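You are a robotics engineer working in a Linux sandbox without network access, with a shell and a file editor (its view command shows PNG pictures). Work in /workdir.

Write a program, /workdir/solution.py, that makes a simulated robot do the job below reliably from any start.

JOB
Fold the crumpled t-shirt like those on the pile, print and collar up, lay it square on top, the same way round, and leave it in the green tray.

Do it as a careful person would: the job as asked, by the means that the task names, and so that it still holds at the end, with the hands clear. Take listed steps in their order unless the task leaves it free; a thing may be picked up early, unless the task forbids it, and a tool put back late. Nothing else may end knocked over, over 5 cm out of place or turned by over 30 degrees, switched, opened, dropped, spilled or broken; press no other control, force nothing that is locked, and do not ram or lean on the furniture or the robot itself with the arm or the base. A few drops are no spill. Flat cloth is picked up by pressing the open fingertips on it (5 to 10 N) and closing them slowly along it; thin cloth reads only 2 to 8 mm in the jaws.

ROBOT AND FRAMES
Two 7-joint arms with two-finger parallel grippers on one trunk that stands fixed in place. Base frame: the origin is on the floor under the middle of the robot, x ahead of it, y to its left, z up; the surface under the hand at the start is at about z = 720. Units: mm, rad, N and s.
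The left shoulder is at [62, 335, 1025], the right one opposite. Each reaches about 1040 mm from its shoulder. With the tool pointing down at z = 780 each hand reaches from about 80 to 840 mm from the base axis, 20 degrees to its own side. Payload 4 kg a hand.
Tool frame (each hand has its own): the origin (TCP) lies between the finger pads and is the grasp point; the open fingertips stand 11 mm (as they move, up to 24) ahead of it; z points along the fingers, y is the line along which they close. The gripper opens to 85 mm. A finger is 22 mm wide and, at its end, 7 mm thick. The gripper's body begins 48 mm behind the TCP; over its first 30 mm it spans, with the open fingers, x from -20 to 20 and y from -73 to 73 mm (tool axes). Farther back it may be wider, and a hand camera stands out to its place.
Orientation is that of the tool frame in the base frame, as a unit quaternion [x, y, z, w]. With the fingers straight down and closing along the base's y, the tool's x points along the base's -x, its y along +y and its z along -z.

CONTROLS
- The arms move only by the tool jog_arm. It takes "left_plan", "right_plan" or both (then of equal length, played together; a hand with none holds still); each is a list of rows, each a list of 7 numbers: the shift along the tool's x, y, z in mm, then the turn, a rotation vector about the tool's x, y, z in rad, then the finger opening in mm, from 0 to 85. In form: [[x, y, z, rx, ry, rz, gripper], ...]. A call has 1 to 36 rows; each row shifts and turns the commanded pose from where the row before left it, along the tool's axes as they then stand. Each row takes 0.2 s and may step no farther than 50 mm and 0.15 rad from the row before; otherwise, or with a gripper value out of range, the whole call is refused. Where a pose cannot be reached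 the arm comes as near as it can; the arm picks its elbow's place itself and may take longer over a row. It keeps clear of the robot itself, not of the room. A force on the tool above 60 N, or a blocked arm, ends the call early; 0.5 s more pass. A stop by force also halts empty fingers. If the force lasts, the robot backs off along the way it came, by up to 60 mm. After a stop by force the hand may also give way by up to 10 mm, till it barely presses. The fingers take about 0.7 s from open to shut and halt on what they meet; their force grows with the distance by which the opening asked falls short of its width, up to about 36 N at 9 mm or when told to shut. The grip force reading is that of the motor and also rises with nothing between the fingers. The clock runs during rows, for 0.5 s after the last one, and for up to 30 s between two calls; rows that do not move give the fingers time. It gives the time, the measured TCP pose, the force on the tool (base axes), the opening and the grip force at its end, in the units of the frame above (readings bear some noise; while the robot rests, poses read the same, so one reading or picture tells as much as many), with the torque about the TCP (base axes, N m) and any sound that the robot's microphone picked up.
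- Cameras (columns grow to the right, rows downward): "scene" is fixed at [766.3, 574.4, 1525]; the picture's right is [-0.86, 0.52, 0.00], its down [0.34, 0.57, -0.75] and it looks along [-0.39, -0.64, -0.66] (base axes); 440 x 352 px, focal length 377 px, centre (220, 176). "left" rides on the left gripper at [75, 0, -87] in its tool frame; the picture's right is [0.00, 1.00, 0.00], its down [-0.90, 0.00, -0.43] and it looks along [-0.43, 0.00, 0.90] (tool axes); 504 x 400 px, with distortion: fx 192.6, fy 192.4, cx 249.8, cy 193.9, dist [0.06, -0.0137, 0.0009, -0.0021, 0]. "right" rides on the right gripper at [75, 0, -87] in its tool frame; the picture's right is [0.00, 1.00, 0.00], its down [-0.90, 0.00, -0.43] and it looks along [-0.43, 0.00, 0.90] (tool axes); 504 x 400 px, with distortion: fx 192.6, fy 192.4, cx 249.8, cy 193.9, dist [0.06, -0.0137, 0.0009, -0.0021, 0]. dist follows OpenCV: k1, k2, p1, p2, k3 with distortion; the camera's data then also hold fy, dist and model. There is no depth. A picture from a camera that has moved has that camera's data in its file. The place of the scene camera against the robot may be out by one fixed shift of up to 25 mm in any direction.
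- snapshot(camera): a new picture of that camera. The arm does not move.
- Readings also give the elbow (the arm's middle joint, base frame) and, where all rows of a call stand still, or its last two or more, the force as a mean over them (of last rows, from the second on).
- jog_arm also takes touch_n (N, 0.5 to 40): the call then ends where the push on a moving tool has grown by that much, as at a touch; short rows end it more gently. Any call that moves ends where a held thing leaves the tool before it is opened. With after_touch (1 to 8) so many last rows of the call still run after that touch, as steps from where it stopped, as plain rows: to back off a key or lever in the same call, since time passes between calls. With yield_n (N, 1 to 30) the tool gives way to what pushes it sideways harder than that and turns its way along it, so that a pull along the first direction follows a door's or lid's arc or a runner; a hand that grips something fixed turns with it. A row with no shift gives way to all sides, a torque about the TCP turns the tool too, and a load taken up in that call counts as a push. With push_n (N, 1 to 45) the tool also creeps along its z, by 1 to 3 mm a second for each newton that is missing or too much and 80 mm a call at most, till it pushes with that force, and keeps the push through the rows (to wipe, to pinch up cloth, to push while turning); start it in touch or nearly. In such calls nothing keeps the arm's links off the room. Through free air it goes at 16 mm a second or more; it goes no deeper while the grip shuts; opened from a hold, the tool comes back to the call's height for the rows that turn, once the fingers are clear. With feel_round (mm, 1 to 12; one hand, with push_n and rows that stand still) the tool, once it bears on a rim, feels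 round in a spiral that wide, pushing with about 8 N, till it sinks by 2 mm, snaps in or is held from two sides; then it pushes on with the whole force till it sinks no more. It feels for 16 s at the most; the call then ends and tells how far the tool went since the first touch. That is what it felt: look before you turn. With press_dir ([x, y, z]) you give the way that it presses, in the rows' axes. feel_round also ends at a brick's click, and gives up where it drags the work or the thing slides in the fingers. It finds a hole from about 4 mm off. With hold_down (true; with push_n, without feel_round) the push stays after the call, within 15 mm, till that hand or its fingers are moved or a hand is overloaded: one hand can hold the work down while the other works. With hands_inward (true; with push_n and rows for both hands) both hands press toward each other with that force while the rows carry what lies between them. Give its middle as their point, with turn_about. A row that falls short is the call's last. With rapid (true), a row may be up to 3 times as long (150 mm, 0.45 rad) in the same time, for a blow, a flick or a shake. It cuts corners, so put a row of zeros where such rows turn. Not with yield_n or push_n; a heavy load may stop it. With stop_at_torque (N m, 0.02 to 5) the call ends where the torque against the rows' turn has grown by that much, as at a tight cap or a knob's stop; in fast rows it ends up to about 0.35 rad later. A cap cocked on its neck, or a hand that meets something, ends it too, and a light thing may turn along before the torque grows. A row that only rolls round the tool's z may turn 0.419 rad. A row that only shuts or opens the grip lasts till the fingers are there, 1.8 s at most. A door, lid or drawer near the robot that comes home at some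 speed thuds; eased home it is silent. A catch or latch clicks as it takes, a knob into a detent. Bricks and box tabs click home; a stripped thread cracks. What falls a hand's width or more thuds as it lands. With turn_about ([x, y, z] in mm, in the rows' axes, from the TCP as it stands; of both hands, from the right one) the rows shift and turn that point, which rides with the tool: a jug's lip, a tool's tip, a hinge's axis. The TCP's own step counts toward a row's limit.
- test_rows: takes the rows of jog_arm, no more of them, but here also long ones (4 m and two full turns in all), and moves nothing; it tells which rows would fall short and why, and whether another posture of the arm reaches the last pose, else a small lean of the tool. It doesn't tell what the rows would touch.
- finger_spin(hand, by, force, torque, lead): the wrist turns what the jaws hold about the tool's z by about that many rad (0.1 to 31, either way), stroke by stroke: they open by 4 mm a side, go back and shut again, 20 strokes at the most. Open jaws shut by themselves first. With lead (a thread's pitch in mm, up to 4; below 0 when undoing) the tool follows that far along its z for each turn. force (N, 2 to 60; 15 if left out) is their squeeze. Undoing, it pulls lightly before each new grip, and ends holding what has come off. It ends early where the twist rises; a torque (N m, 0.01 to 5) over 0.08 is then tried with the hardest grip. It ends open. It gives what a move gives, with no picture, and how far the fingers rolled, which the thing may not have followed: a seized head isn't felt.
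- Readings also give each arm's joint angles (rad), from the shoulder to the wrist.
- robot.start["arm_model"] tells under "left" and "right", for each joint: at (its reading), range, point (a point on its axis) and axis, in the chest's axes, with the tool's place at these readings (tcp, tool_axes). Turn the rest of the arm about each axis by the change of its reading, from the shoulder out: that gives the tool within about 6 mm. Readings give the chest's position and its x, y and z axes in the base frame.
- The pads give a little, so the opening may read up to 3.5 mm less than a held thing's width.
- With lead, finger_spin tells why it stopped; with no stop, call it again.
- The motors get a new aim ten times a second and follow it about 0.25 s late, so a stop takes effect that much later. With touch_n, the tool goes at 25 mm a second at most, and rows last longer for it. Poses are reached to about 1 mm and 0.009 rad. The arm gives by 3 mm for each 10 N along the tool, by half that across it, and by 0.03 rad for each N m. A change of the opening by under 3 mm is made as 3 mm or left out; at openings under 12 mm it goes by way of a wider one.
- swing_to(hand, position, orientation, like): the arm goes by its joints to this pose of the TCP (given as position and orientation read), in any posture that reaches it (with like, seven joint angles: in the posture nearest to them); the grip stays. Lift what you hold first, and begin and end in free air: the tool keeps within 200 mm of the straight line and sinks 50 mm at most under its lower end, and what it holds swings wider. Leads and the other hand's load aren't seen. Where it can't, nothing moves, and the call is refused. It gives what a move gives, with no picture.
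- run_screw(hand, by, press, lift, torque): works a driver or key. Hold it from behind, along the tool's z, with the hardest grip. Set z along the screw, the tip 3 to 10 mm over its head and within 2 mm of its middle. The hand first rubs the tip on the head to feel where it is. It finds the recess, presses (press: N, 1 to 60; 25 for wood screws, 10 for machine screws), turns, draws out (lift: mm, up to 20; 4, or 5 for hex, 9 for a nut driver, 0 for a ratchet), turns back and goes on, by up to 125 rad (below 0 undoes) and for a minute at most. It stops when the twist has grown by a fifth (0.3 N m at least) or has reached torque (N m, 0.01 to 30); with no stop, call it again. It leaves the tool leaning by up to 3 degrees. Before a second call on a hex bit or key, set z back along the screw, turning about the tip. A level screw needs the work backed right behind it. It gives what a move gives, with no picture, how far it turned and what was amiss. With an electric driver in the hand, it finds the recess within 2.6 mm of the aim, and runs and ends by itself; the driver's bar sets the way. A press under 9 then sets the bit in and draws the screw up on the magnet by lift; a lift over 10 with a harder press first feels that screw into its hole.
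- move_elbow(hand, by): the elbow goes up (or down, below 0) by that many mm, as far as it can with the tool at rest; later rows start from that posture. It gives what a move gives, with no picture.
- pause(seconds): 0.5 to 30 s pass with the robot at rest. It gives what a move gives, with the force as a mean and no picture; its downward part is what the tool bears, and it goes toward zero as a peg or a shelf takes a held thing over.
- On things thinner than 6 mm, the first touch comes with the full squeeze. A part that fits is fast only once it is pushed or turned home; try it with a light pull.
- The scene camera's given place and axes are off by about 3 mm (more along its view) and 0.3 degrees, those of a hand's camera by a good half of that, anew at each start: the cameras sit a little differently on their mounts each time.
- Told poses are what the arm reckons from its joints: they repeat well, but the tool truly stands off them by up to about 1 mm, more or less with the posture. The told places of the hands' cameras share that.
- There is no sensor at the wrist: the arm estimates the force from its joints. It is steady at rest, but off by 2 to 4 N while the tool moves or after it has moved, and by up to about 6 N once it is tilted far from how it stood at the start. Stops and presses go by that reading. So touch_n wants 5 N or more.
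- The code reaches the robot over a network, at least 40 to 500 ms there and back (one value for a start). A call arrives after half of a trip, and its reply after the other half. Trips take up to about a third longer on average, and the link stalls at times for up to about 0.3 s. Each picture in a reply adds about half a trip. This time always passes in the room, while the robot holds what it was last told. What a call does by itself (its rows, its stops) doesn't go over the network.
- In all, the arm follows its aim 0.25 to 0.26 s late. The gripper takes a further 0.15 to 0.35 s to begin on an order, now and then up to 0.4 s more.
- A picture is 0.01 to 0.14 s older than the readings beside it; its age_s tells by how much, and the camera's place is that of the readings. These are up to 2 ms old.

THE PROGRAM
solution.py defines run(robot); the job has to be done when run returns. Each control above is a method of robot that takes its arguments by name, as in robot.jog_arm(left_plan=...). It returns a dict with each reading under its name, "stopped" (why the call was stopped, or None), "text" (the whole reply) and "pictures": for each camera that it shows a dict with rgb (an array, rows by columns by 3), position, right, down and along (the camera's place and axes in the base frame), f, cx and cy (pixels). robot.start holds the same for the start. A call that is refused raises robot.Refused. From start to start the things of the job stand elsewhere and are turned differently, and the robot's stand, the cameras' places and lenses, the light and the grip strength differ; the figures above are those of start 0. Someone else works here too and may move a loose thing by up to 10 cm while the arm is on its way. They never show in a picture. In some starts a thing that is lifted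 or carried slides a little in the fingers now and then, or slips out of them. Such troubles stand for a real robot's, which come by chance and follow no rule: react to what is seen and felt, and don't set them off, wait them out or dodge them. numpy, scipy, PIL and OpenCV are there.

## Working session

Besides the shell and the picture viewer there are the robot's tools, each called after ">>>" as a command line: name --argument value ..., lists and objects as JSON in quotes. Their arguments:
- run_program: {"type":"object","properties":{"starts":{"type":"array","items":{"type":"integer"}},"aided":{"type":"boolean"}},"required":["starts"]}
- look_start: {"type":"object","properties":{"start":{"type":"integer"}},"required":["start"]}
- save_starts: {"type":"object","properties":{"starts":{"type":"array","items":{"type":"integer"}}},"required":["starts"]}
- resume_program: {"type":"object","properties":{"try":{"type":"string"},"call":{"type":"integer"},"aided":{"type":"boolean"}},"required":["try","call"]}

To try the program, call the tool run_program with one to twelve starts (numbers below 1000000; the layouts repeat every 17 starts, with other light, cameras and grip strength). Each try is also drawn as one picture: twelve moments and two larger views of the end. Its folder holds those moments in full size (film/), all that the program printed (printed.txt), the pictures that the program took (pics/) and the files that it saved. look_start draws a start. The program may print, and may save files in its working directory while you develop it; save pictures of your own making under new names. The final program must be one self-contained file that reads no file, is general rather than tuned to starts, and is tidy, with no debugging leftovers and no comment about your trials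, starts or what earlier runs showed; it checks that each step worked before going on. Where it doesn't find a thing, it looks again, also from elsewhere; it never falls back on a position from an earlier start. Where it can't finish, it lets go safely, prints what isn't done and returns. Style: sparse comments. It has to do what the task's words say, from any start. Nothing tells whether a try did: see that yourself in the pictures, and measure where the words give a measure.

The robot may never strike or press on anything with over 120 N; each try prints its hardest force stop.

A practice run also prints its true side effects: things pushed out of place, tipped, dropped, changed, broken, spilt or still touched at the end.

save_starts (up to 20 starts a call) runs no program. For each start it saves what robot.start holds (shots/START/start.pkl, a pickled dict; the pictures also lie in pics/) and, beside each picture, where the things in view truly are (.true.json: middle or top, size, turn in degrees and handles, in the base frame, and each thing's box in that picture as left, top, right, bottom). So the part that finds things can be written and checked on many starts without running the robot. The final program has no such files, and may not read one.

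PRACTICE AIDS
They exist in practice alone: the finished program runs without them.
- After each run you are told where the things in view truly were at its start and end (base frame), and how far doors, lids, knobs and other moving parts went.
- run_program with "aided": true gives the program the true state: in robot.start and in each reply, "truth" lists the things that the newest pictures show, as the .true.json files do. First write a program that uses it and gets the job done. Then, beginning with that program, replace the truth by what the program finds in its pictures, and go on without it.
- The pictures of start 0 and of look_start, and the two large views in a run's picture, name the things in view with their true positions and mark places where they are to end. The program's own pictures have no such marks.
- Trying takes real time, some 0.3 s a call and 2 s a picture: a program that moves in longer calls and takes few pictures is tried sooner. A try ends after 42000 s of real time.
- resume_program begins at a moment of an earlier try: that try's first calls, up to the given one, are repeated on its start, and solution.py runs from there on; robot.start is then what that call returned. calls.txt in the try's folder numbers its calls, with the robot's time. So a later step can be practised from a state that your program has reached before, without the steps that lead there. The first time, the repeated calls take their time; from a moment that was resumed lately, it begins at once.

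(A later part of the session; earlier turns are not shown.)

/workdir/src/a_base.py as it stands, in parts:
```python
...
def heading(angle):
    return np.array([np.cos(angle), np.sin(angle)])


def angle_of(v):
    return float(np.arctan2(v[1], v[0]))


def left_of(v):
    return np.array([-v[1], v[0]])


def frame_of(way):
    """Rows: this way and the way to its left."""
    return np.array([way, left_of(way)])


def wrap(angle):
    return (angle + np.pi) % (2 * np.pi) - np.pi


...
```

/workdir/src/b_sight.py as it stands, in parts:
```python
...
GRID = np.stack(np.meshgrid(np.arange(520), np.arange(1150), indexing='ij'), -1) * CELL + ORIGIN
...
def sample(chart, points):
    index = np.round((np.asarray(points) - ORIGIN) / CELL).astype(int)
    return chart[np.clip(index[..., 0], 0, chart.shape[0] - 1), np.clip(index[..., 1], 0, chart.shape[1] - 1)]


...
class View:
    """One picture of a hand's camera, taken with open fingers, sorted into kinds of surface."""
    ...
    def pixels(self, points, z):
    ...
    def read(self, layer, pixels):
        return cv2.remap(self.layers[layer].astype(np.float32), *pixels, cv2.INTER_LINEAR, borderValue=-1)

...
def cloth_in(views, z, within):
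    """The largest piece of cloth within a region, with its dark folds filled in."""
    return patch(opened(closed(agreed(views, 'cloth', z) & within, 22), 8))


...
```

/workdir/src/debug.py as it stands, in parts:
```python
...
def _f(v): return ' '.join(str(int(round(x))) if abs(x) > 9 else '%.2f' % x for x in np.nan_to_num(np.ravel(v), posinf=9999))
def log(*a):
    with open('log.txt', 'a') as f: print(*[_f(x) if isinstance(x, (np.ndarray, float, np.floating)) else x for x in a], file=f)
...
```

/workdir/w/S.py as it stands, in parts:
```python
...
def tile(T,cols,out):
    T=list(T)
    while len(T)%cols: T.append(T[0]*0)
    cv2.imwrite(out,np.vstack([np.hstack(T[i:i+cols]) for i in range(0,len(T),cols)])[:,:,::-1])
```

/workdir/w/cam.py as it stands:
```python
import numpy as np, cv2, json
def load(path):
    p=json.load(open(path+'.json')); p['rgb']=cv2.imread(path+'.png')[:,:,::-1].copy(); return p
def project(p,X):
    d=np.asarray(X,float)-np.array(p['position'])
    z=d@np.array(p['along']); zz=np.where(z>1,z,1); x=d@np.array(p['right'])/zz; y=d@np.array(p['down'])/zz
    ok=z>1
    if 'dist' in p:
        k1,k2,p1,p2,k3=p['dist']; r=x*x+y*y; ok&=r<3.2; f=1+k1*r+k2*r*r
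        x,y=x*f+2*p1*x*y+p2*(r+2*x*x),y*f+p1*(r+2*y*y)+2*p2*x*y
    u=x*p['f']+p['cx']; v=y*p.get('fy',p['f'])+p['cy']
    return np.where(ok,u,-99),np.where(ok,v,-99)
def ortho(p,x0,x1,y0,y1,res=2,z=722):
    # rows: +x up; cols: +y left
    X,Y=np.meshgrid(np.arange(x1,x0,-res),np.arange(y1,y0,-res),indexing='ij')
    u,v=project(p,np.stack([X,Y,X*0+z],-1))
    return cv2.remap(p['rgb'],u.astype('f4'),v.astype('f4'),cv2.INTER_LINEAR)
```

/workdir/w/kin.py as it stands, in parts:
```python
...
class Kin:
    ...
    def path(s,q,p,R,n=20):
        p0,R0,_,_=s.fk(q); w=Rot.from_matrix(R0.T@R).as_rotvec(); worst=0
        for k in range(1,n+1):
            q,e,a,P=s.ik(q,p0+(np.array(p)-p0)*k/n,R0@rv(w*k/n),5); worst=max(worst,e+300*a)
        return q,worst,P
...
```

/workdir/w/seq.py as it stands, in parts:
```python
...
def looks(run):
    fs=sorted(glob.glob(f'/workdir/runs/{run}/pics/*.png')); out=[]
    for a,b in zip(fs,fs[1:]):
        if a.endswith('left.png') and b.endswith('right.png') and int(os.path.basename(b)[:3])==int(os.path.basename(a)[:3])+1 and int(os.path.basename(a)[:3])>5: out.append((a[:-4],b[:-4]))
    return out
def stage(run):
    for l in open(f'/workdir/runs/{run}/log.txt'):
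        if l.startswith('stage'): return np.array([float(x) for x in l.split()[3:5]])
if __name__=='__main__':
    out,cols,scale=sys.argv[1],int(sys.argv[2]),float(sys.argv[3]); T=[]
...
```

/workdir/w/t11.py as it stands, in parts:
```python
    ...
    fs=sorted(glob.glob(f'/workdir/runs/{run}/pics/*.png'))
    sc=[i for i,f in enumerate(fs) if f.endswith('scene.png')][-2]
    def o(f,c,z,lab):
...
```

```bash
cd /workdir; cat src/a_base.py; cat w/S.py
```

```text
"""Spread a crumpled t-shirt on the table, fold it like those on the pile and lay it on top."""
import contextlib
import itertools
import math

import cv2
import numpy as np
from scipy import ndimage
from scipy.spatial.transform import Rotation

HANDS = ('left', 'right')
SIDE = {'left': 1, 'right': -1}
SHOULDER = {'left': np.array([62.0, 335, 1025]), 'right': np.array([62.0, -335, 1025])}
UPPER_ARM, FOREARM = 420.6, 314.5
TIP = 24.0          # shut fingertips ahead of the TCP
HAND = 334.0        # shut fingertips ahead of the wrist
TABLE = 720.0
TWIST = 2.72        # how far the last joint may be turned


class Trouble(Exception):
    """A step did not work."""


class NoWay(Trouble):
    """The hands cannot make a move; nothing has been touched."""


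def unit(v):
    return np.divide(v, max(math.hypot(*v), 1e-9))


def heading(angle):
    return np.array([np.cos(angle), np.sin(angle)])


def angle_of(v):
    return float(np.arctan2(v[1], v[0]))


def left_of(v):
    return np.array([-v[1], v[0]])


def frame_of(way):
    """Rows: this way and the way to its left."""
    return np.array([way, left_of(way)])


def wrap(angle):
    return (angle + np.pi) % (2 * np.pi) - np.pi


def dist(a, b):
    return math.dist(np.ravel(a), np.ravel(b))


# ---------------------------------------------------------------- arms
# A pose is [x, y, z of the fingertips, yaw, lean x, lean y, opening]. The yaw is the heading of the
# camera's side of the hand; the lean is the way the fingers point off the vertical, in rad.

def pose(xy, z, yaw, lean=(0, 0), gap=0):
    return np.array([xy[0], xy[1], z, yaw, lean[0], lean[1], gap], float)


def altered(p, shift=(0, 0), up=0, turn=0, lean=(0, 0), gap=None):
    q = p + [shift[0], shift[1], up, turn, lean[0], lean[1], 0]
    if gap is not None:
        q[6] = gap
    return q


def axes(p):
    c, s = np.cos(p[3]), np.sin(p[3])
    return cv2.Rodrigues(np.array([p[5], -p[4], 0.0]))[0] @ [[c, s, 0], [s, -c, 0], [0, 0, -1]]


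def pointing(p):
    tilt = np.hypot(p[4], p[5])
    return np.append(p[4:6] * np.sinc(tilt / np.pi), -np.cos(tilt))


def skeleton(hand, p):
    """Shoulder, raised elbow, wrist and fingertips."""
    shoulder, wrist = SHOULDER[hand], p[:3] - HAND * pointing(p)
    span = min(dist(wrist, shoulder), UPPER_ARM + FOREARM - 1)
    way = unit(wrist - shoulder)
    along = (UPPER_ARM ** 2 - FOREARM ** 2 + span ** 2) / (2 * span)
    rise = np.sqrt(max(UPPER_ARM ** 2 - along ** 2, 0))
    return np.array([shoulder, shoulder + along * way + rise * unit([0, 0, 1] - way[2] * way), wrist, p[:3]])


def camera_of(p):
    return p[:3] + axes(p) @ (80, 0, -111)


def reachable(hand, p):
    shoulder, elbow, wrist, tip = skeleton(hand, p)
    bend = np.arccos(np.clip(unit(wrist - elbow) @ unit(tip - wrist), -1, 1))
    return 275 < dist(wrist, shoulder) < 708 and bend < 1.92 and camera_of(p)[2] > TABLE + 70


def hand_for(xy):
    return 'left' if xy[1] > 0 else 'right'


def outward(hand, xy):
    return unit(np.asarray(xy)[:2] - SHOULDER[hand][:2])


def facing(xy):
    """The way both arms together face to work at a place."""
    return unit(np.add(xy, [300, 0]))


def leaned(hand, p, level=False):
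    """The pose with the least added lean that the arm reaches. A `level` lean keeps both fingertips as low."""
    way = outward(hand, p)
    if dist(skeleton(hand, p)[2], SHOULDER[hand]) < 300:
        way = -way
    if level:
        way = np.sign(way @ heading(p[3])) * heading(p[3])
    for tilt in np.arange(0, 0.75 if level else 1.25, 0.03):
        q = altered(p, lean=tilt * way)
        if reachable(hand, q):
            return q
    raise Trouble(f'the {hand} hand does not reach {np.round(p[:3])}')


def twist(hand, xy, yaw):
    """How far the last joint is from the middle of its range."""
    return abs(yaw - angle_of(outward(hand, xy)))


def balls(hand, p):
    """Centres and radii of balls that cover an arm with its gripper and camera."""
    shoulder, elbow, wrist, tip = skeleton(hand, p)
    knuckle = 22 + p[6] / 7
    on_hand = np.array([(0, y, -z, 39) for y in (knuckle, -knuckle) for z in (75, 115)] + [(0, 0, -z, 50) for z in (165, 205, 250, 290)]
                       + [(84, y, -111, 27) for y in (-25, 0, 25)] + [(0, y * p[6] / 2, -15, 18) for y in (1, -1)])
    links = np.vstack([np.linspace(shoulder, elbow, 9), np.linspace(elbow, wrist, 9)])
    return np.vstack([links, tip + on_hand[:, :3] @ axes(p).T]), np.append(np.repeat([56, 50], 9), on_hand[:, 3])


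def arm_gap(poses):
    """Room between the two arms."""
    (left, left_radii), (right, right_radii) = (balls(hand, poses[hand]) for hand in HANDS)
    return float((np.linalg.norm(left[:, None] - right, axis=2) - left_radii[:, None] - right_radii).min())


def settled(poses, firm=None):
    """Both hands' poses, leaned as far as reach and the room between the arms demand. A firm hand does not give way."""
    line, side = unit(poses['left'][:2] - poses['right'][:2]), left_of(facing((poses['left'][:2] + poses['right'][:2]) / 2))
    for apart in (unit(line + 0.8 * side), line, side):
        with contextlib.suppress(Trouble):
            for tilt in np.arange(0, 0.7, 0.03):
                tried = {hand: leaned(hand, altered(poses[hand], lean=-SIDE[hand] * (hand != firm) * tilt * apart)) for hand in HANDS}
                if arm_gap(tried) > 3:
                    return tried
    if firm:
        return settled(poses)
    raise Trouble('the arms would meet or not reach')


def between(a, b, step, turn):
    """Evenly spaced poses from a to b."""
    rows = 1
    for hand in b:
        swing = dist(a[hand][3:6], b[hand][3:6])
        rows = max(rows, int(np.ceil((dist(a[hand][:3], b[hand][:3]) + TIP * swing) / step)), int(np.ceil(swing / turn)))
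    return [{hand: a[hand] + (b[hand] - a[hand]) * k / rows for hand in b} for k in range(1, rows + 1)]


def route(start, legs, firm):
    """Rows through the legs. A leg is a pace in mm a row and the poses of the hands that move."""
    rows = []
    for pace, goal in legs:
        goal = {**start, **goal}
        rows += [settled(row, firm) for row in between(start, goal, pace, 0.34)]
        start = goal
    return rows


class Arms:
    def __init__(self, robot):
        self.robot, self.state, self.at = robot, robot.start, {}
        for hand in HANDS:
            roll = self.state[hand + '_joint angles'][6]
            self.at[hand] = self.measured(hand, -SIDE[hand] * roll, min(85, self.width(hand)))

    def width(self, hand):
        return self.state[hand + '_width']

    def squeeze(self, hand):
        return self.state[hand + '_grip_force']

    def wait(self):
        self.state = self.robot.pause(seconds=0.5)

    def force(self, hand):
        return np.array(self.state[hand + '_contact_force'])

    def measured(self, hand, near_yaw, gap):
        frame = Rotation.from_quat(self.state[hand + '_orientation']).as_matrix()
        z = frame[:, 2]
        lean = unit(z[:2]) * np.arccos(np.clip(-z[2], -1, 1))
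        x = Rotation.from_rotvec([-lean[1], lean[0], 0]).apply(frame[:, 0])
        tip = self.state[hand + '_position'] + TIP * z
        return pose(tip, tip[2], near_yaw + wrap(angle_of(x) - near_yaw), lean, gap)

    def raise_elbows(self):
        """Bring the arms back to the elbow-up posture that the plans assume, with the hands at rest."""
        for hand in HANDS:
            joints = self.state[hand + '_joint angles']
            elbow = skeleton(hand, self.at[hand])[1]
            with contextlib.suppress(self.robot.Refused):
                if max(abs(joints[0]), abs(joints[2])) > 2.1:
                    azimuth = angle_of(outward(hand, self.at[hand]))
                    like = [-SIDE[hand] * azimuth, 0.5, 0, joints[3], 0, 1.2, -SIDE[hand] * (self.at[hand][3] - azimuth)]
                    self.state = self.robot.swing_to(hand=hand, position=list(map(float, self.state[hand + '_position'])),
                                                     orientation=list(map(float, self.state[hand + '_orientation'])),
                                                     like=list(map(float, like)))
                    log('SWING', hand); log_move(self, [self.at], {})  #D
                sag = float(elbow[2] - self.state[hand + '_elbow'][2])
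                if dist(elbow, self.state[hand + '_elbow']) > 90 and sag > 5:
                    self.state = self.robot.move_elbow(hand=hand, by=sag)
                    log('ELBOW', hand, sag); log_move(self, [self.at], {})  #D

    def go(self, *legs, firm=None):
        self.play(route(self.at, legs, firm), rapid=True)

    def play(self, rows, pressing=False, tolerant=False, **options):
        step, turn = (140, 0.43) if options.get('rapid') else (46, 0.14)
        track = []
        for row in rows:
            track += between(track[-1] if track else self.at, row, step, turn)
        for first in range(0, len(track), 36):
            self._jog(track[first:first + 36], pressing, tolerant or 'touch_n' in options, options)

    def _jog(self, track, pressing, tolerant, options):
        plans = {}
        for hand in track[0]:
            poses = [self.at[hand]] + [row[hand] for row in track]
            frames = [axes(p) for p in poses]
            tcps = [p[:3] - TIP * f[:, 2] for p, f in zip(poses, frames)]
            plans[hand + '_plan'] = [
                [*(frames[i].T @ (tcps[i + 1] - tcps[i])).tolist(),
                 *Rotation.from_matrix(frames[i].T @ frames[i + 1]).as_rotvec().tolist(),
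                 float(np.clip(poses[i + 1][6], 0, 85))] for i in range(len(track))]
        try:
            self.state = self.robot.jog_arm(**plans, **options)
        except self.robot.Refused as refusal:
            raise Trouble(f'a move was refused: {refusal}')
        log_move(self, track, options)  #D
        short = False
        for hand, goal in track[-1].items():
            nearest = min([self.at[hand]] + [row[hand] for row in track],
                          key=lambda p: dist(axes(p), Rotation.from_quat(self.state[hand + '_orientation']).as_matrix()))
            now = self.measured(hand, nearest[3], goal[6])
            miss = dist(now[:3], goal[:3]) + 100 * dist(now[3:6], goal[3:6])
            short |= miss > 25
            self.at[hand] = now if self.state['stopped'] or miss > (25 if pressing else 7) else goal
        if not tolerant and (short or self.state['stopped']):
            raise Trouble(f"a move ended early: {self.state['stopped'] or 'out of reach'}")

    def picture(self, camera):
        reply = self.robot.snapshot(camera=camera)
        log_snap(camera, reply)  #D
        return reply['pictures'][camera]
import glob,sys,os
sys.path.insert(0,'/workdir/w')
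for f in sorted(glob.glob('/workdir/src/[a-z]_*.py'))+['/workdir/src/debug.py']: exec(compile(open(f).read(),f,'exec'))
from cam import load,ortho
def log(*a): print(*[_f(x) if isinstance(x, (np.ndarray, float, np.floating)) else x for x in a])
def rgbmap(p,z): return ortho(p,ORIGIN[0]-CELL,ORIGIN[0]+CELL*(GRID.shape[0]-1),ORIGIN[1]-CELL,ORIGIN[1]+CELL*(GRID.shape[1]-1),CELL,z)[::-1,::-1].copy()
def draw(im,pts,col,closed=True):
    if pts is not None: cv2.polylines(im,[np.round((np.asarray(pts)-ORIGIN)/CELL*16).astype('i4')[:,::-1]],closed,col,1,cv2.LINE_AA,4)
def dot(im,p,col,r=3): cv2.circle(im,tuple(int(v) for v in np.round((np.asarray(p)[:2]-ORIGIN)/CELL)[::-1]),r,col,1)
def crop(im,c,hx,hy,scale=1,label=''):
    i,j=np.round((np.asarray(c)-ORIGIN)/CELL).astype(int)+400; P=np.pad(im,((400,400),(400,400),(0,0))); a,b=int(hx/CELL),int(hy/CELL)
    o=cv2.resize(P[i-a:i+a,j-b:j+b][::-1,::-1],None,fx=scale,fy=scale,interpolation=cv2.INTER_CUBIC if scale>1 else cv2.INTER_AREA)
    for k,l in enumerate(label.split('\n')): cv2.putText(o,l,(3,13+13*k),0,.42,(255,255,255))
    return o
def tile(T,cols,out):
    T=list(T)
    while len(T)%cols: T.append(T[0]*0)
    cv2.imwrite(out,np.vstack([np.hstack(T[i:i+cols]) for i in range(0,len(T),cols)])[:,:,::-1])
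```

```bash
cd /workdir; cat > w/t15.py <<'EOF'
# zoomed pile before / after views, aligned with the pile (collar up)
import sys; sys.path.insert(0,'/workdir/w')
from seq import *
def aligned(f,c,ang,z,half=135,res=0.6):
    p=load(f[:-4]); v=View(p); n=int(2*half/res); s=(np.arange(n)-n/2+.5)*res
    u=heading(ang); pts=np.array(c,float)-s[:,None,None]*u-s[None,:,None]*left_of(u)
    im=cv2.remap(np.asarray(p['rgb']),*v.pixels(pts,z),cv2.INTER_CUBIC)
    return im
def box(im,l,w,col,res=0.6):
    n=im.shape[0]/2; cv2.rectangle(im,(int(n-w/2/res),int(n-l/2/res)),(int(n+w/2/res),int(n+l/2/res)),col,1); return im
if __name__=='__main__':
  T=[]
  for run in sys.argv[2:]:
    L=open(f'/workdir/runs/{run}/log.txt').read().split('\n')
    k=[i for i,l in enumerate(L) if l.startswith('STACKED')][0]
    P=[l.split() for l in L[:k] if l.startswith('pile')][-1]
    fs=sorted(glob.glob(f'/workdir/runs/{run}/pics/*.png'))
    sc=[i for i,f in enumerate(fs) if f.endswith('scene.png')][-2]
    c=np.array(P[1:3],float); a=float(P[3])
    for f,z in ((fs[sc-5],764),(fs[sc+1],788),(fs[sc+2],788)):
        im=box(aligned(f,c,a,z),186,172,(255,0,0)); cv2.putText(im,run+' '+os.path.basename(f),(3,14),0,.45,(255,255,255)); T.append(im)
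  tile(T,3,sys.argv[1])
EOF
python3 w/t15.py w/a.png 010_start76 010_start79 010_start71;  python3 w/t15.py w/b.png 010_start68 010_start80 010_start74
```

```text
(no output)
```

View /workdir/w/a.png

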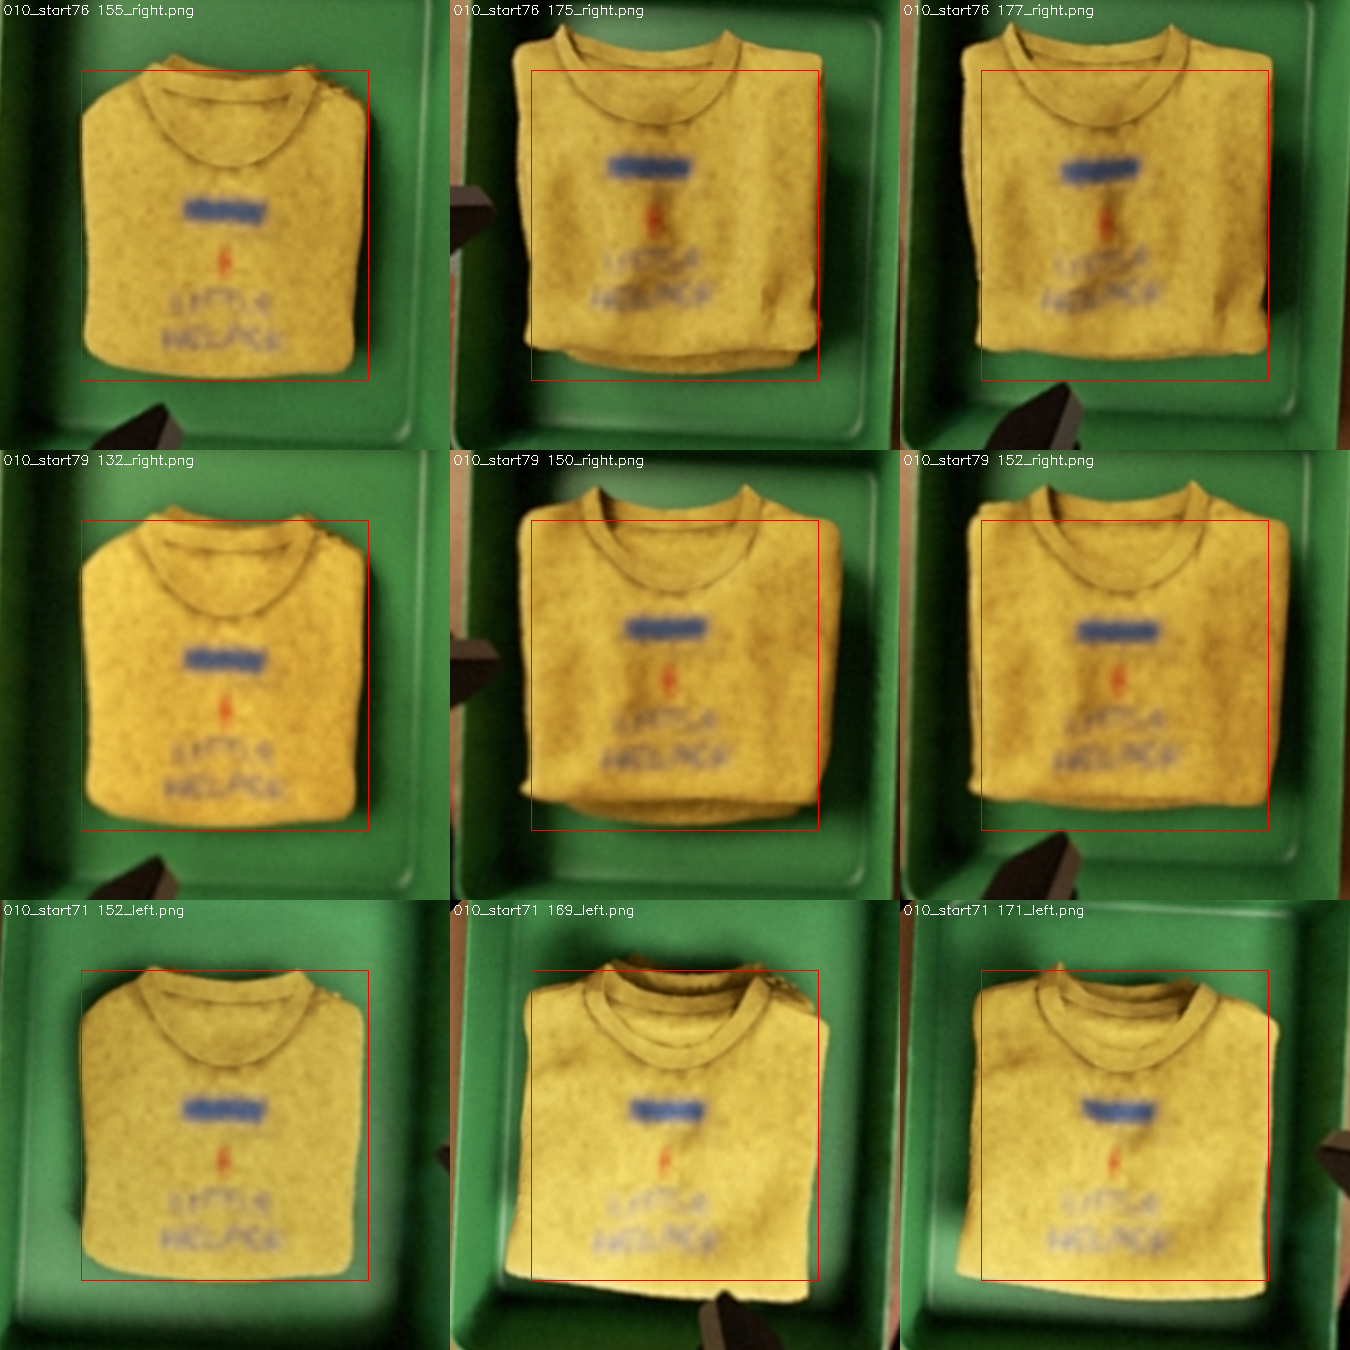

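View /workdir/w/b.png

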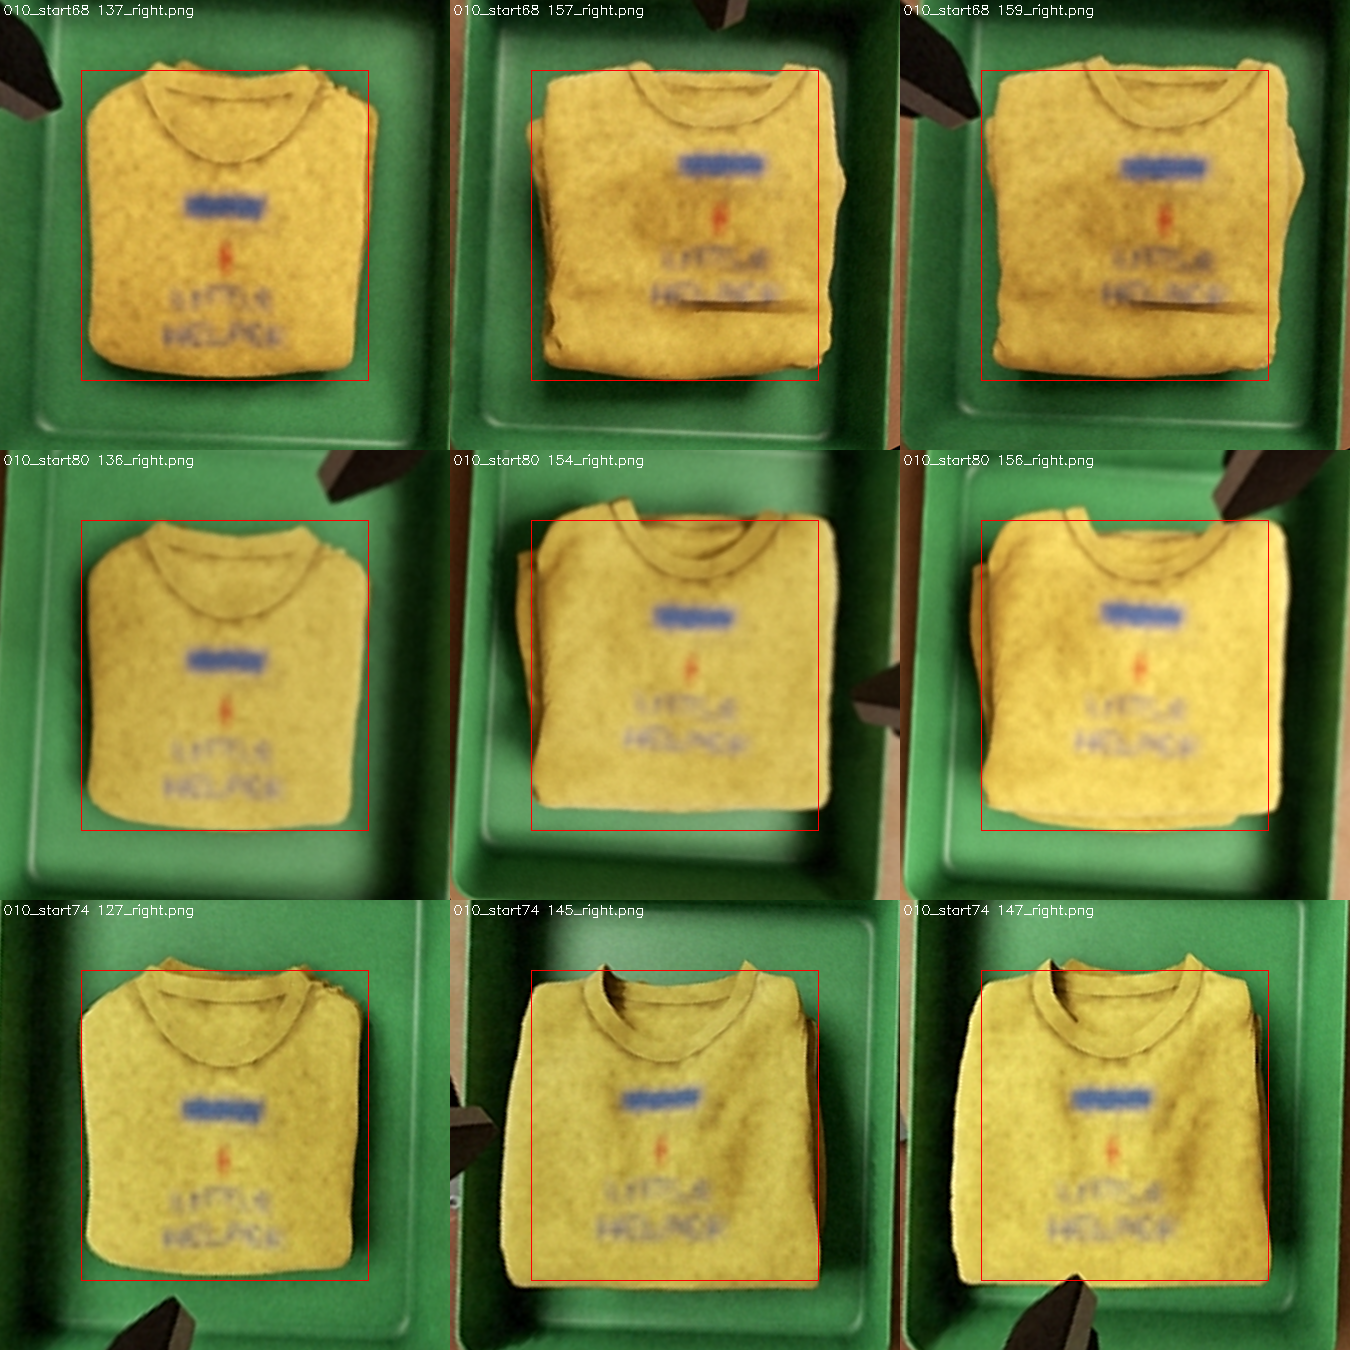

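```bash
cd /workdir; cat w/t12.py; cat > w/t16.py <<'EOF'
# flat, side 1, side 2, bundle, all aligned with the flat shirt's frame
import sys; sys.path.insert(0,'/workdir/w')
from seq import *
from t15 import aligned
T=[]
for run in sys.argv[2:]:
    L=open(f'/workdir/runs/{run}/log.txt').read().split('\n')
    S=[l.split() for l in L if l.startswith('SHIRT')][-1]; c=np.array(S[2:4],float); a=float(S[4])
    lk=looks(run); n=len([l for l in L if l.startswith('SHIRT')])
    for k,(f,g) in enumerate(lk[-5:-1]):
        res=1.5; A,B=(aligned(x+'.png',c,a,726 if k<3 else 735,250,res).astype(float) for x in (f,g))
        w=np.clip(0.5+(np.arange(A.shape[0])-A.shape[0]/2)*np.sign(np.sin(a))/30,0,1)[:,None,None]
        im=(A*(1-w)+B*w).astype('u1'); m=im.shape[0]/2
        for y in (-88,0,88): cv2.line(im,(int(m+y/res),0),(int(m+y/res),999),(255,0,0),1)
        cv2.line(im,(0,int(m)),(999,int(m)),(255,0,0),1)
        cv2.putText(im,run,(3,14),0,.45,(255,255,255)); T.append(im)
tile(T,4,sys.argv[1])
EOF
python3 w/t16.py w/a.png 010_start76 010_start78 010_start81 010_start68;  python3 w/t16.py w/b.png 010_start71 010_start74 010_start79 010_start80
```

```text
# the three looks of the folding with the pattern of the flat shirt, the grips and their goals
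import sys; sys.path.insert(0,'/workdir/w')
from seq import *
T=[]
for run in sys.argv[2:]:
    L=open(f'/workdir/runs/{run}/log.txt').read().split('\n')
    idx=[i for i,l in enumerate(L) if l.startswith(('FOLDED','SHIRT'))]
    first=[k for k,i in enumerate(idx) if L[i].startswith('FOLDED')][0]-1
    f=L[idx[first]].split(); c=np.array([float(f[2]),float(f[3])]); way=heading(float(f[4])); fr=frame_of(way)
    for k in range(first,min(first+3,len(idx))):
        a,b=looks(run)[k]; res=1.1; h=250; hy=230
        m,n=(ortho(load(s),c[0]-h,c[0]+h,c[1]-hy,c[1]+hy,res,726).astype(float) for s in (a,b))
        w=np.clip(0.5+(m.shape[1]/2-np.arange(m.shape[1]))/50,0,1)[None,:,None]; o=(m*w+n*(1-w)).astype('u1')
        def px(p): return (int((c[1]+hy-p[1])/res),int((c[0]+h-p[0])/res))
        cv2.polylines(o,[np.array([px(c+p@fr) for p in np.vstack([HALF_OUTLINE*[1,-1],HALF_OUTLINE[-2::-1]])])],True,(255,255,255),1)
        for s in (90,-90): cv2.line(o,px(c+np.array([-200,s])@fr),px(c+np.array([200,s])@fr),(255,0,0),1)
        car=[l for l in L[idx[k]:] if l.startswith('carry')]
        if car:
            P=np.reshape([float(x) for x in car[0].split(']')[1].split()][1:],(2,7))
            for p in P: cv2.circle(o,px(p),5,(0,0,255),2)
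        cv2.putText(o,run+' '+L[idx[k]][:6],(3,14),0,.45,(255,255,255)); T.append(o)
tile(T,3,sys.argv[1])
```

View /workdir/w/a.png

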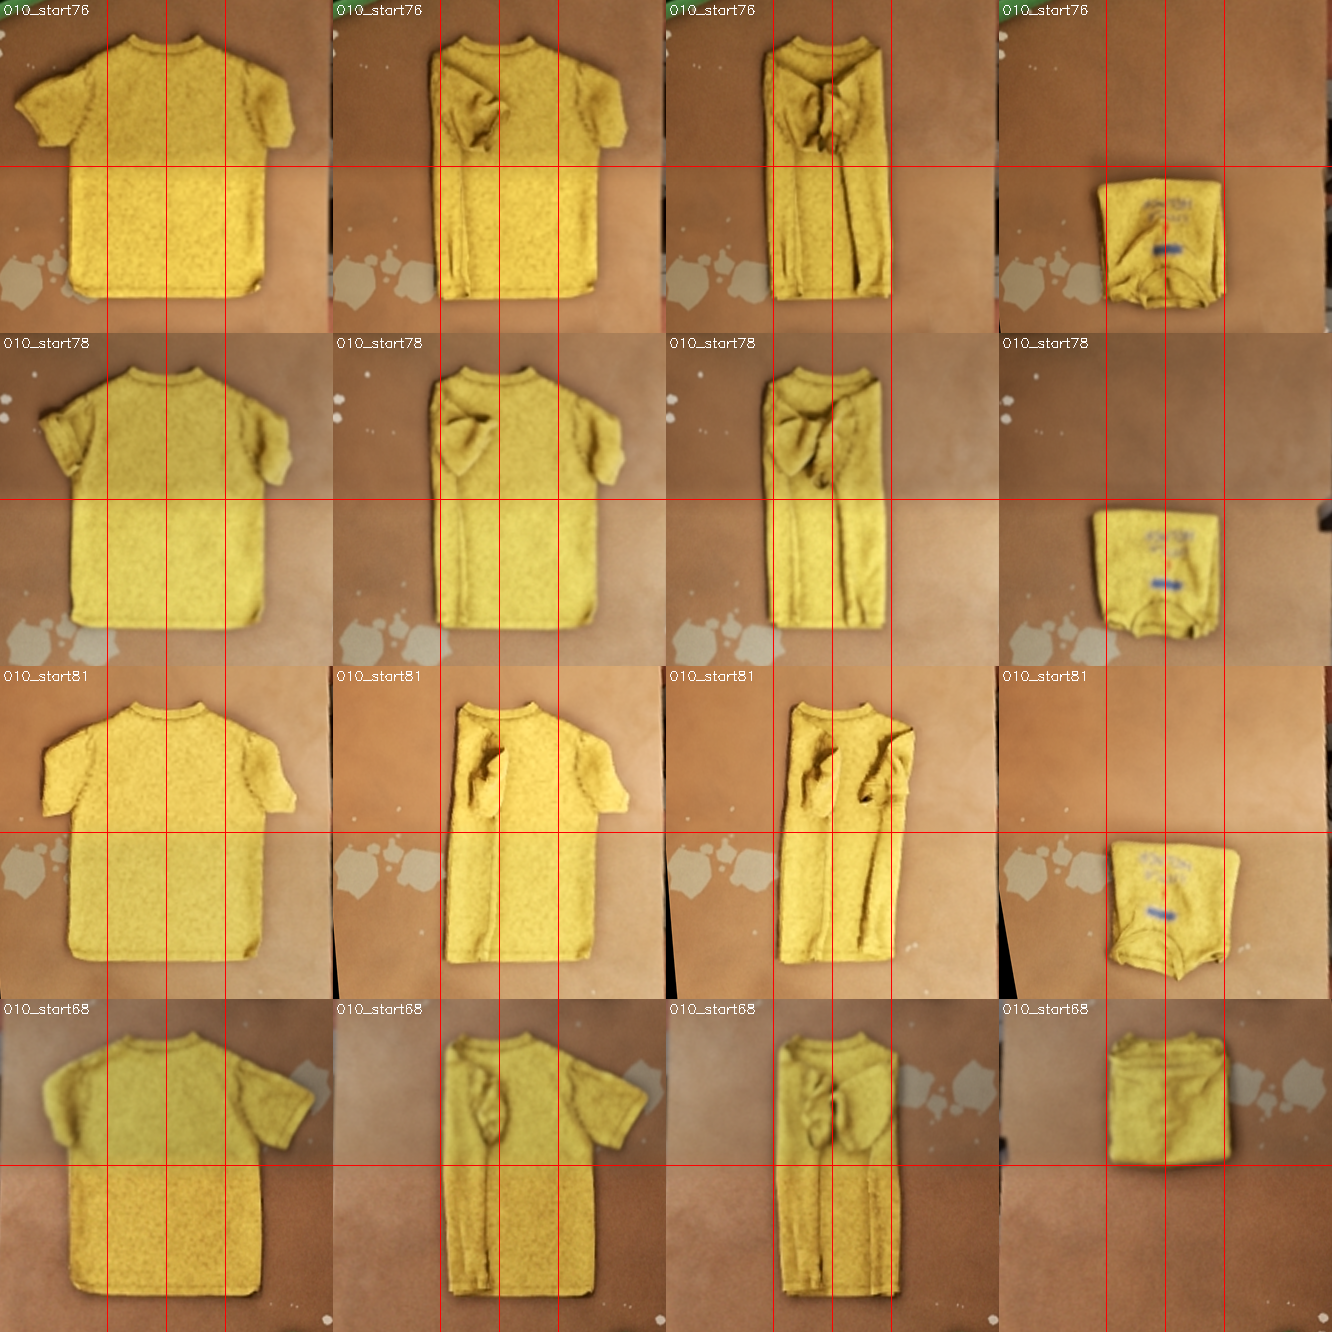

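View /workdir/w/b.png

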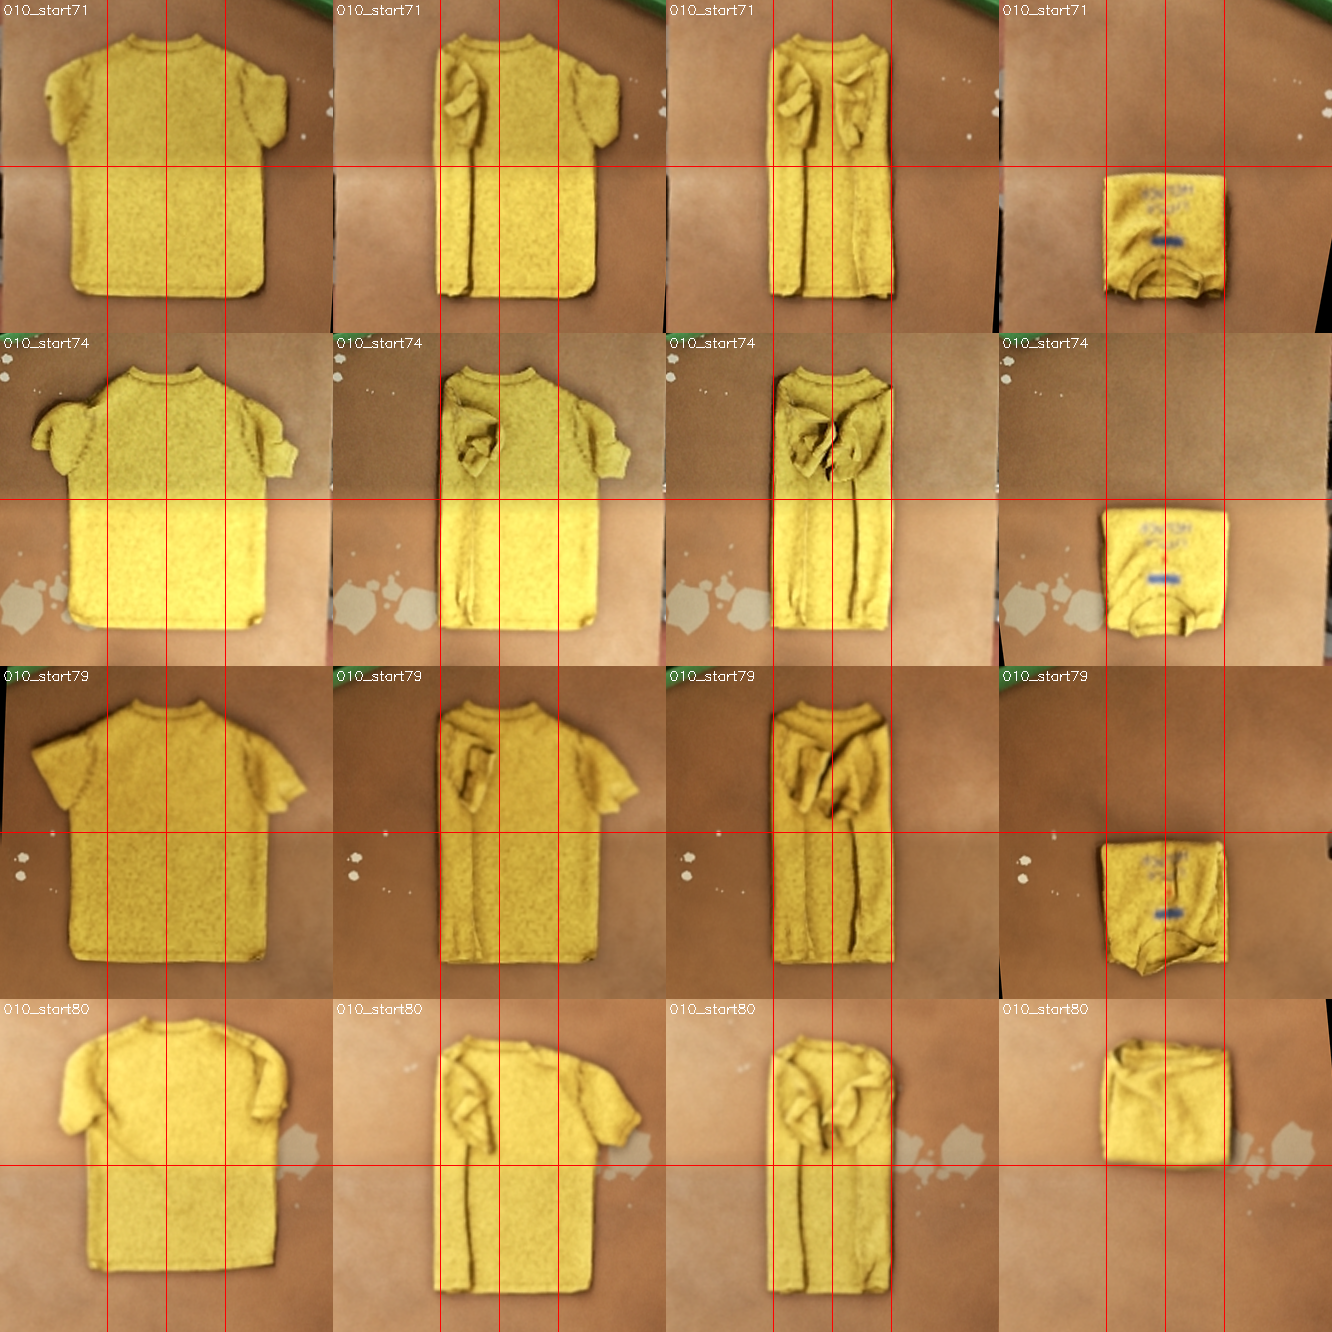

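```bash
cd /workdir; cat > w/t17.py <<'EOF'
# where the side folds came to lie, in the flat shirt's frame
import sys; sys.path.insert(0,'/workdir/w')
from seq import *
import pickle
def pairs(run):
    fs=sorted(glob.glob(f'/workdir/runs/{run}/pics/*.png')); out=[]
    for a,b in zip(fs,fs[1:]):
        if a.endswith('left.png') and b.endswith('right.png') and int(os.path.basename(b)[:3])==int(os.path.basename(a)[:3])+1: out.append((a[:-4],b[:-4]))
    return out
def side_at(mask,c,fr,side,xs):
    ys=np.arange(0,260,1.)
    return [ys[sample(mask,c+np.column_stack([0*ys+x,side*ys])@fr)].max(initial=0) for x in xs]
if __name__=='__main__':
  for run in sys.argv[1:]:
    L=open(f'/workdir/runs/{run}/log.txt').read().split('\n')
    i0=[i for i,l in enumerate(L) if l.startswith('SHIRT')][-1]
    S=L[i0].split(); c=np.array(S[2:4],float); fr=frame_of(heading(float(S[4])))
    lk=pairs(run); nb=len([l for l in L if l.startswith('BUNDLE')]); lk=lk[:len(lk)-nb][-3:]
    near=np.linalg.norm(GRID-c,axis=2)<270
    M=[cloth_in([View(load(a)),View(load(b))],724,near) for a,b in lk]
    cars=[l for l in L[i0:] if l.startswith('carry')]; pin=[l for l in L[i0:] if l.startswith('pinched')]
    for k,side in enumerate((1,-1)):
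        P=np.reshape([float(x) for x in cars[k].split(']')[1].split()][1:],(2,7)); g=(P[:,:2]-c)@fr.T*[1,side]
        print(run[4:],side,'before',_f(side_at(M[k],c,fr,side,(130,86,50,-180))),'| grips',_f(g),'lean',_f(np.hypot(P[:,4],P[:,5])),'yaw',_f(wrap(2*(P[:,3]-angle_of(fr[0])))/2),'| after',_f(side_at(M[k+1],c,fr,side,(150,86,0,-100,-180))),'other',_f(np.subtract(side_at(M[k+1],c,fr,-side,(0,-170)),side_at(M[k],c,fr,-side,(0,-170)))))
EOF
python3 w/t17.py $(cd runs; ls -d 010_*)
```

```text
Traceback (most recent call last):
  File "/workdir/w/t17.py", line 24, in <module>
    print(run[4:],side,'before',_f(side_at(M[k],c,fr,side,(130,86,50,-180))),'| grips',_f(g),'lean',_f(np.hypot(P[:,4],P[:,5])),'yaw',_f(wrap(2*(P[:,3]-angle_of(fr[0])))/2),'| after',_f(side_at(M[k+1],c,fr,side,(150,86,0,-100,-180))),'other',_f(np.subtract(side_at(M[k+1],c,fr,-side,(0,-170)),side_at(M[k],c,fr,-side,(0,-170)))))
                                ^^
NameError: name '_f' is not defined. Did you mean: 'f'?
```

```bash
cd /workdir; sed -i 's/^import pickle/from S import _f/' w/t17.py; python3 w/t17.py $(cd runs; ls -d 010_*)
```

```text
start68 1 before 178 177 166 139 | grips 90 153 -170 125 lean 0.00 0.00 yaw 0.00 0.00 | after 81 81 86 80 77 other 0.00 0.00
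start68 -1 before 183 216 195 144 | grips 90 195 -172 126 lean 0.00 0.00 yaw 0.01 0.01 | after 98 94 100 103 102 other 0.00 0.00
start69 1 before 169 166 164 144 | grips 93 143 -168 127 lean 0.00 0.00 yaw 0.00 0.00 | after 81 82 83 85 82 other 0.00 -2.00
start69 -1 before 166 175 181 141 | grips 71 155 -172 122 lean 0.00 0.00 yaw 0.00 -0.01 | after 102 95 97 100 91 other -2.00 0.00
start70 1 before 172 182 188 141 | grips 79 158 -167 129 lean 0.00 0.09 yaw 0.00 0.00 | after 92 92 93 93 91 other 0.00 1.00
start70 -1 before 183 201 192 144 | grips 82 177 -171 125 lean 0.39 0.00 yaw 0.01 0.01 | after 90 102 99 101 97 other 0.00 0.00
start71 1 before 172 173 165 137 | grips 96 151 -170 124 lean 0.00 0.00 yaw 0.00 0.00 | after 92 95 96 94 95 other 0.00 -2.00
start71 -1 before 177 182 180 140 | grips 85 158 -170 123 lean 0.00 0.00 yaw 0.00 0.00 | after 87 86 88 89 90 other 0.00 0.00
start73 1 before 174 187 175 139 | grips 93 163 -170 128 lean 0.00 0.00 yaw 0.00 0.00 | after 78 87 96 96 91 other 0.00 -2.00
start73 -1 before 168 189 187 139 | grips 67 171 -167 123 lean 0.18 0.00 yaw 0.34 -0.01 | after 80 82 86 88 84 other -2.00 0.00
start74 1 before 182 200 164 141 | grips -167 128 89 176 lean 0.00 0.21 yaw -0.00 -0.35 | after 83 88 92 94 91 other 0.00 -2.00
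start74 -1 before 159 181 188 140 | grips -172 124 71 169 lean 0.00 0.00 yaw -0.00 0.00 | after 92 89 88 83 80 other 0.00 0.00
start76 1 before 189 221 195 142 | grips -169 127 92 202 lean 0.00 0.00 yaw -0.00 0.00 | after 105 105 102 96 94 other 0.00 4.00
start76 -1 before 176 186 186 141 | grips -166 128 83 161 lean 0.00 0.00 yaw 0.05 0.05 | after 74 76 84 87 89 other 0.00 0.00
start78 1 before 176 173 153 141 | grips -170 125 104 155 lean 0.00 0.09 yaw -0.00 0.00 | after 102 101 98 99 93 other 0.00 0.00
start78 -1 before 161 182 176 138 | grips -164 124 85 158 lean 0.00 0.00 yaw 0.03 0.02 | after 73 72 76 78 76 other 2.00 0.00
start79 1 before 196 184 166 143 | grips -169 128 101 169 lean 0.00 0.00 yaw -0.00 0.00 | after 95 94 94 90 91 other 0.00 -2.00
start79 -1 before 159 195 192 144 | grips -170 128 74 177 lean 0.00 0.00 yaw 0.02 0.02 | after 86 87 90 89 92 other 0.00 -2.00
start80 1 before 148 155 148 0.00 | grips 67 158 -169 126 lean 0.00 0.00 yaw 0.00 0.00 | after 89 95 98 96 97 other -20 139
start80 -1 before 173 200 193 136 | grips 74 182 -170 121 lean 0.00 0.00 yaw -0.01 -0.01 | after 86 86 88 89 86 other 0.00 -2.00
start81 1 before 171 184 186 142 | grips -172 127 88 160 lean 0.24 0.39 yaw 0.35 -0.70 | after 63 68 74 77 78 other 0.00 0.00
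start81 -1 before 160 171 187 135 | grips -175 118 58 162 lean 0.00 0.00 yaw -0.06 -0.07 | after 116 109 102 92 91 other 0.00 0.00
start83 1 before 167 175 176 140 | grips 73 153 -169 127 lean 0.00 0.00 yaw 0.00 0.00 | after 92 91 93 92 91 other 0.00 0.00
start83 -1 before 168 176 177 146 | grips 69 157 -170 126 lean 0.26 0.00 yaw 0.71 0.01 | after 70 70 77 86 89 other 0.00 -2.00
```

```bash
cd /workdir; cat > w/t18.py <<'EOF'
import sys; sys.path.insert(0,'/workdir/w')
from seq import *
from S import _f
def parse(l):
    return {k:np.array(v.split(),float) for k,v in re.findall(r'(\w+)=([-\d. ]+)',l)}
for run in sys.argv[1:]:
    L=open(f'/workdir/runs/{run}/log.txt').read().split('\n'); t=None; out=[]
    for l in L:
        if l.startswith('  truth'): t=parse(l)
        if l.startswith(('SHIRT','FOLDED')): out.append(t['top_z'][0])
        if l.startswith('BUNDLE'):
            B=l.split(); c=np.array(B[1:3],float); fr=frame_of(heading(float(B[3])))
            print(run,'tops',out[-3:],t['top_z'],'size',B[4:],'hem',_f((t['own_corners'].reshape(4,3)[:2,:2]-c)@fr.T),'neck',_f((t['neck'][:2]-c)@fr.T),t['neck'][2],'corners',_f((t['corners'].reshape(4,3)[:,:2]-c)@fr.T),'centre',_f((t['centre'][:2]-c)@fr.T)); break
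EOF
python3 w/t18.py 010_start71 010_start74 010_start76 010_start78 010_start79 010_start81 010_start68 010_start80; grep -c . runs/010_start80/log.txt; ls runs/010_start80/pics | grep png | tr '\n' ' '; grep -hE "ELBOW|SWING" runs/010_*/log.txt | wc -l; cat runs/010_start80/printed.txt
```

```text
010_start71 tops [np.float64(752.0), np.float64(751.0), np.float64(754.0)] [757.] size ['185', '182', '10', '0.93'] hem 86 48 68 -54 neck 84 0.25 728.0 corners -84 90 -81 -88 80 -92 84 91 centre -7.00 0.15
010_start74 tops [np.float64(749.0), np.float64(753.0), np.float64(754.0)] [753.] size ['184', '186', '17', '0.74'] hem 72 40 72 -41 neck 92 0.15 724.0 corners 79 -90 75 90 -90 93 -90 -92 centre -6.98 2.06
010_start76 tops [np.float64(743.0), np.float64(751.0), np.float64(758.0)] [759.] size ['190', '184', '16', '9'] hem 76 42 67 -53 neck 91 19 733.0 corners 72 -93 87 78 -87 94 -86 -85 centre -6.81 3.41
010_start78 tops [np.float64(753.0), np.float64(756.0), np.float64(756.0)] [762.] size ['190', '188', '23', '16'] hem 75 31 64 -43 neck 88 16 733.0 corners 67 -80 81 90 -86 97 -96 -86 centre -8.88 4.26
010_start79 tops [np.float64(747.0), np.float64(748.0), np.float64(747.0)] [771.] size ['192', '189', '16', '5.27'] hem 83 38 78 -38 neck 90 9 743.0 corners 81 -90 90 92 -74 93 -88 -83 centre -6.88 1.62
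010_start81 tops [np.float64(746.0), np.float64(762.0), np.float64(762.0)] [759.] size ['184', '178', '10', '-17'] hem 62 36 67 -31 neck 88 -37 734.0 corners 82 70 -84 96 -96 -85 74 -91 centre -11 -3.01
010_start68 tops [np.float64(754.0), np.float64(757.0), np.float64(754.0)] [761.] size ['189', '181', 'None'] hem 91 -52 87 34 neck 89 14 722.0 corners 88 -73 91 80 -85 93 -85 -79 centre -7.63 6.46
010_start80 tops [np.float64(743.0), np.float64(752.0), np.float64(762.0)] [765.] size ['178', '193', 'None'] hem 87 -46 92 62 neck 90 6.67 726.0 corners 84 80 -83 89 -79 -90 87 -85 centre -7.08 1.71
291
000_left.png 000_right.png 000_scene.png 002_left.png 003_right.png 006_right.png 008_right.png 011_left.png 013_left.png 022_left.png 025_left.png 027_left.png 030_left.png 039_scene.png 043_left.png 044_right.png 051_scene.png 055_left.png 056_right.png 063_scene.png 067_left.png 068_right.png 075_scene.png 078_left.png 080_right.png 086_scene.png 089_left.png 090_right.png 096_scene.png 099_left.png 100_right.png 108_scene.png 111_left.png 112_right.png 115_right.png 117_right.png 119_right.png 121_right.png 130_right.png 132_right.png 134_right.png 136_right.png 138_left.png 139_right.png 142_left.png 144_left.png 151_scene.png 154_right.png 156_right.png 157_scene.png 159_right.png 161_right.png 169_right.png 171_right.png 173_left.png 175_left.png 183_left.png 185_left.png 47
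```

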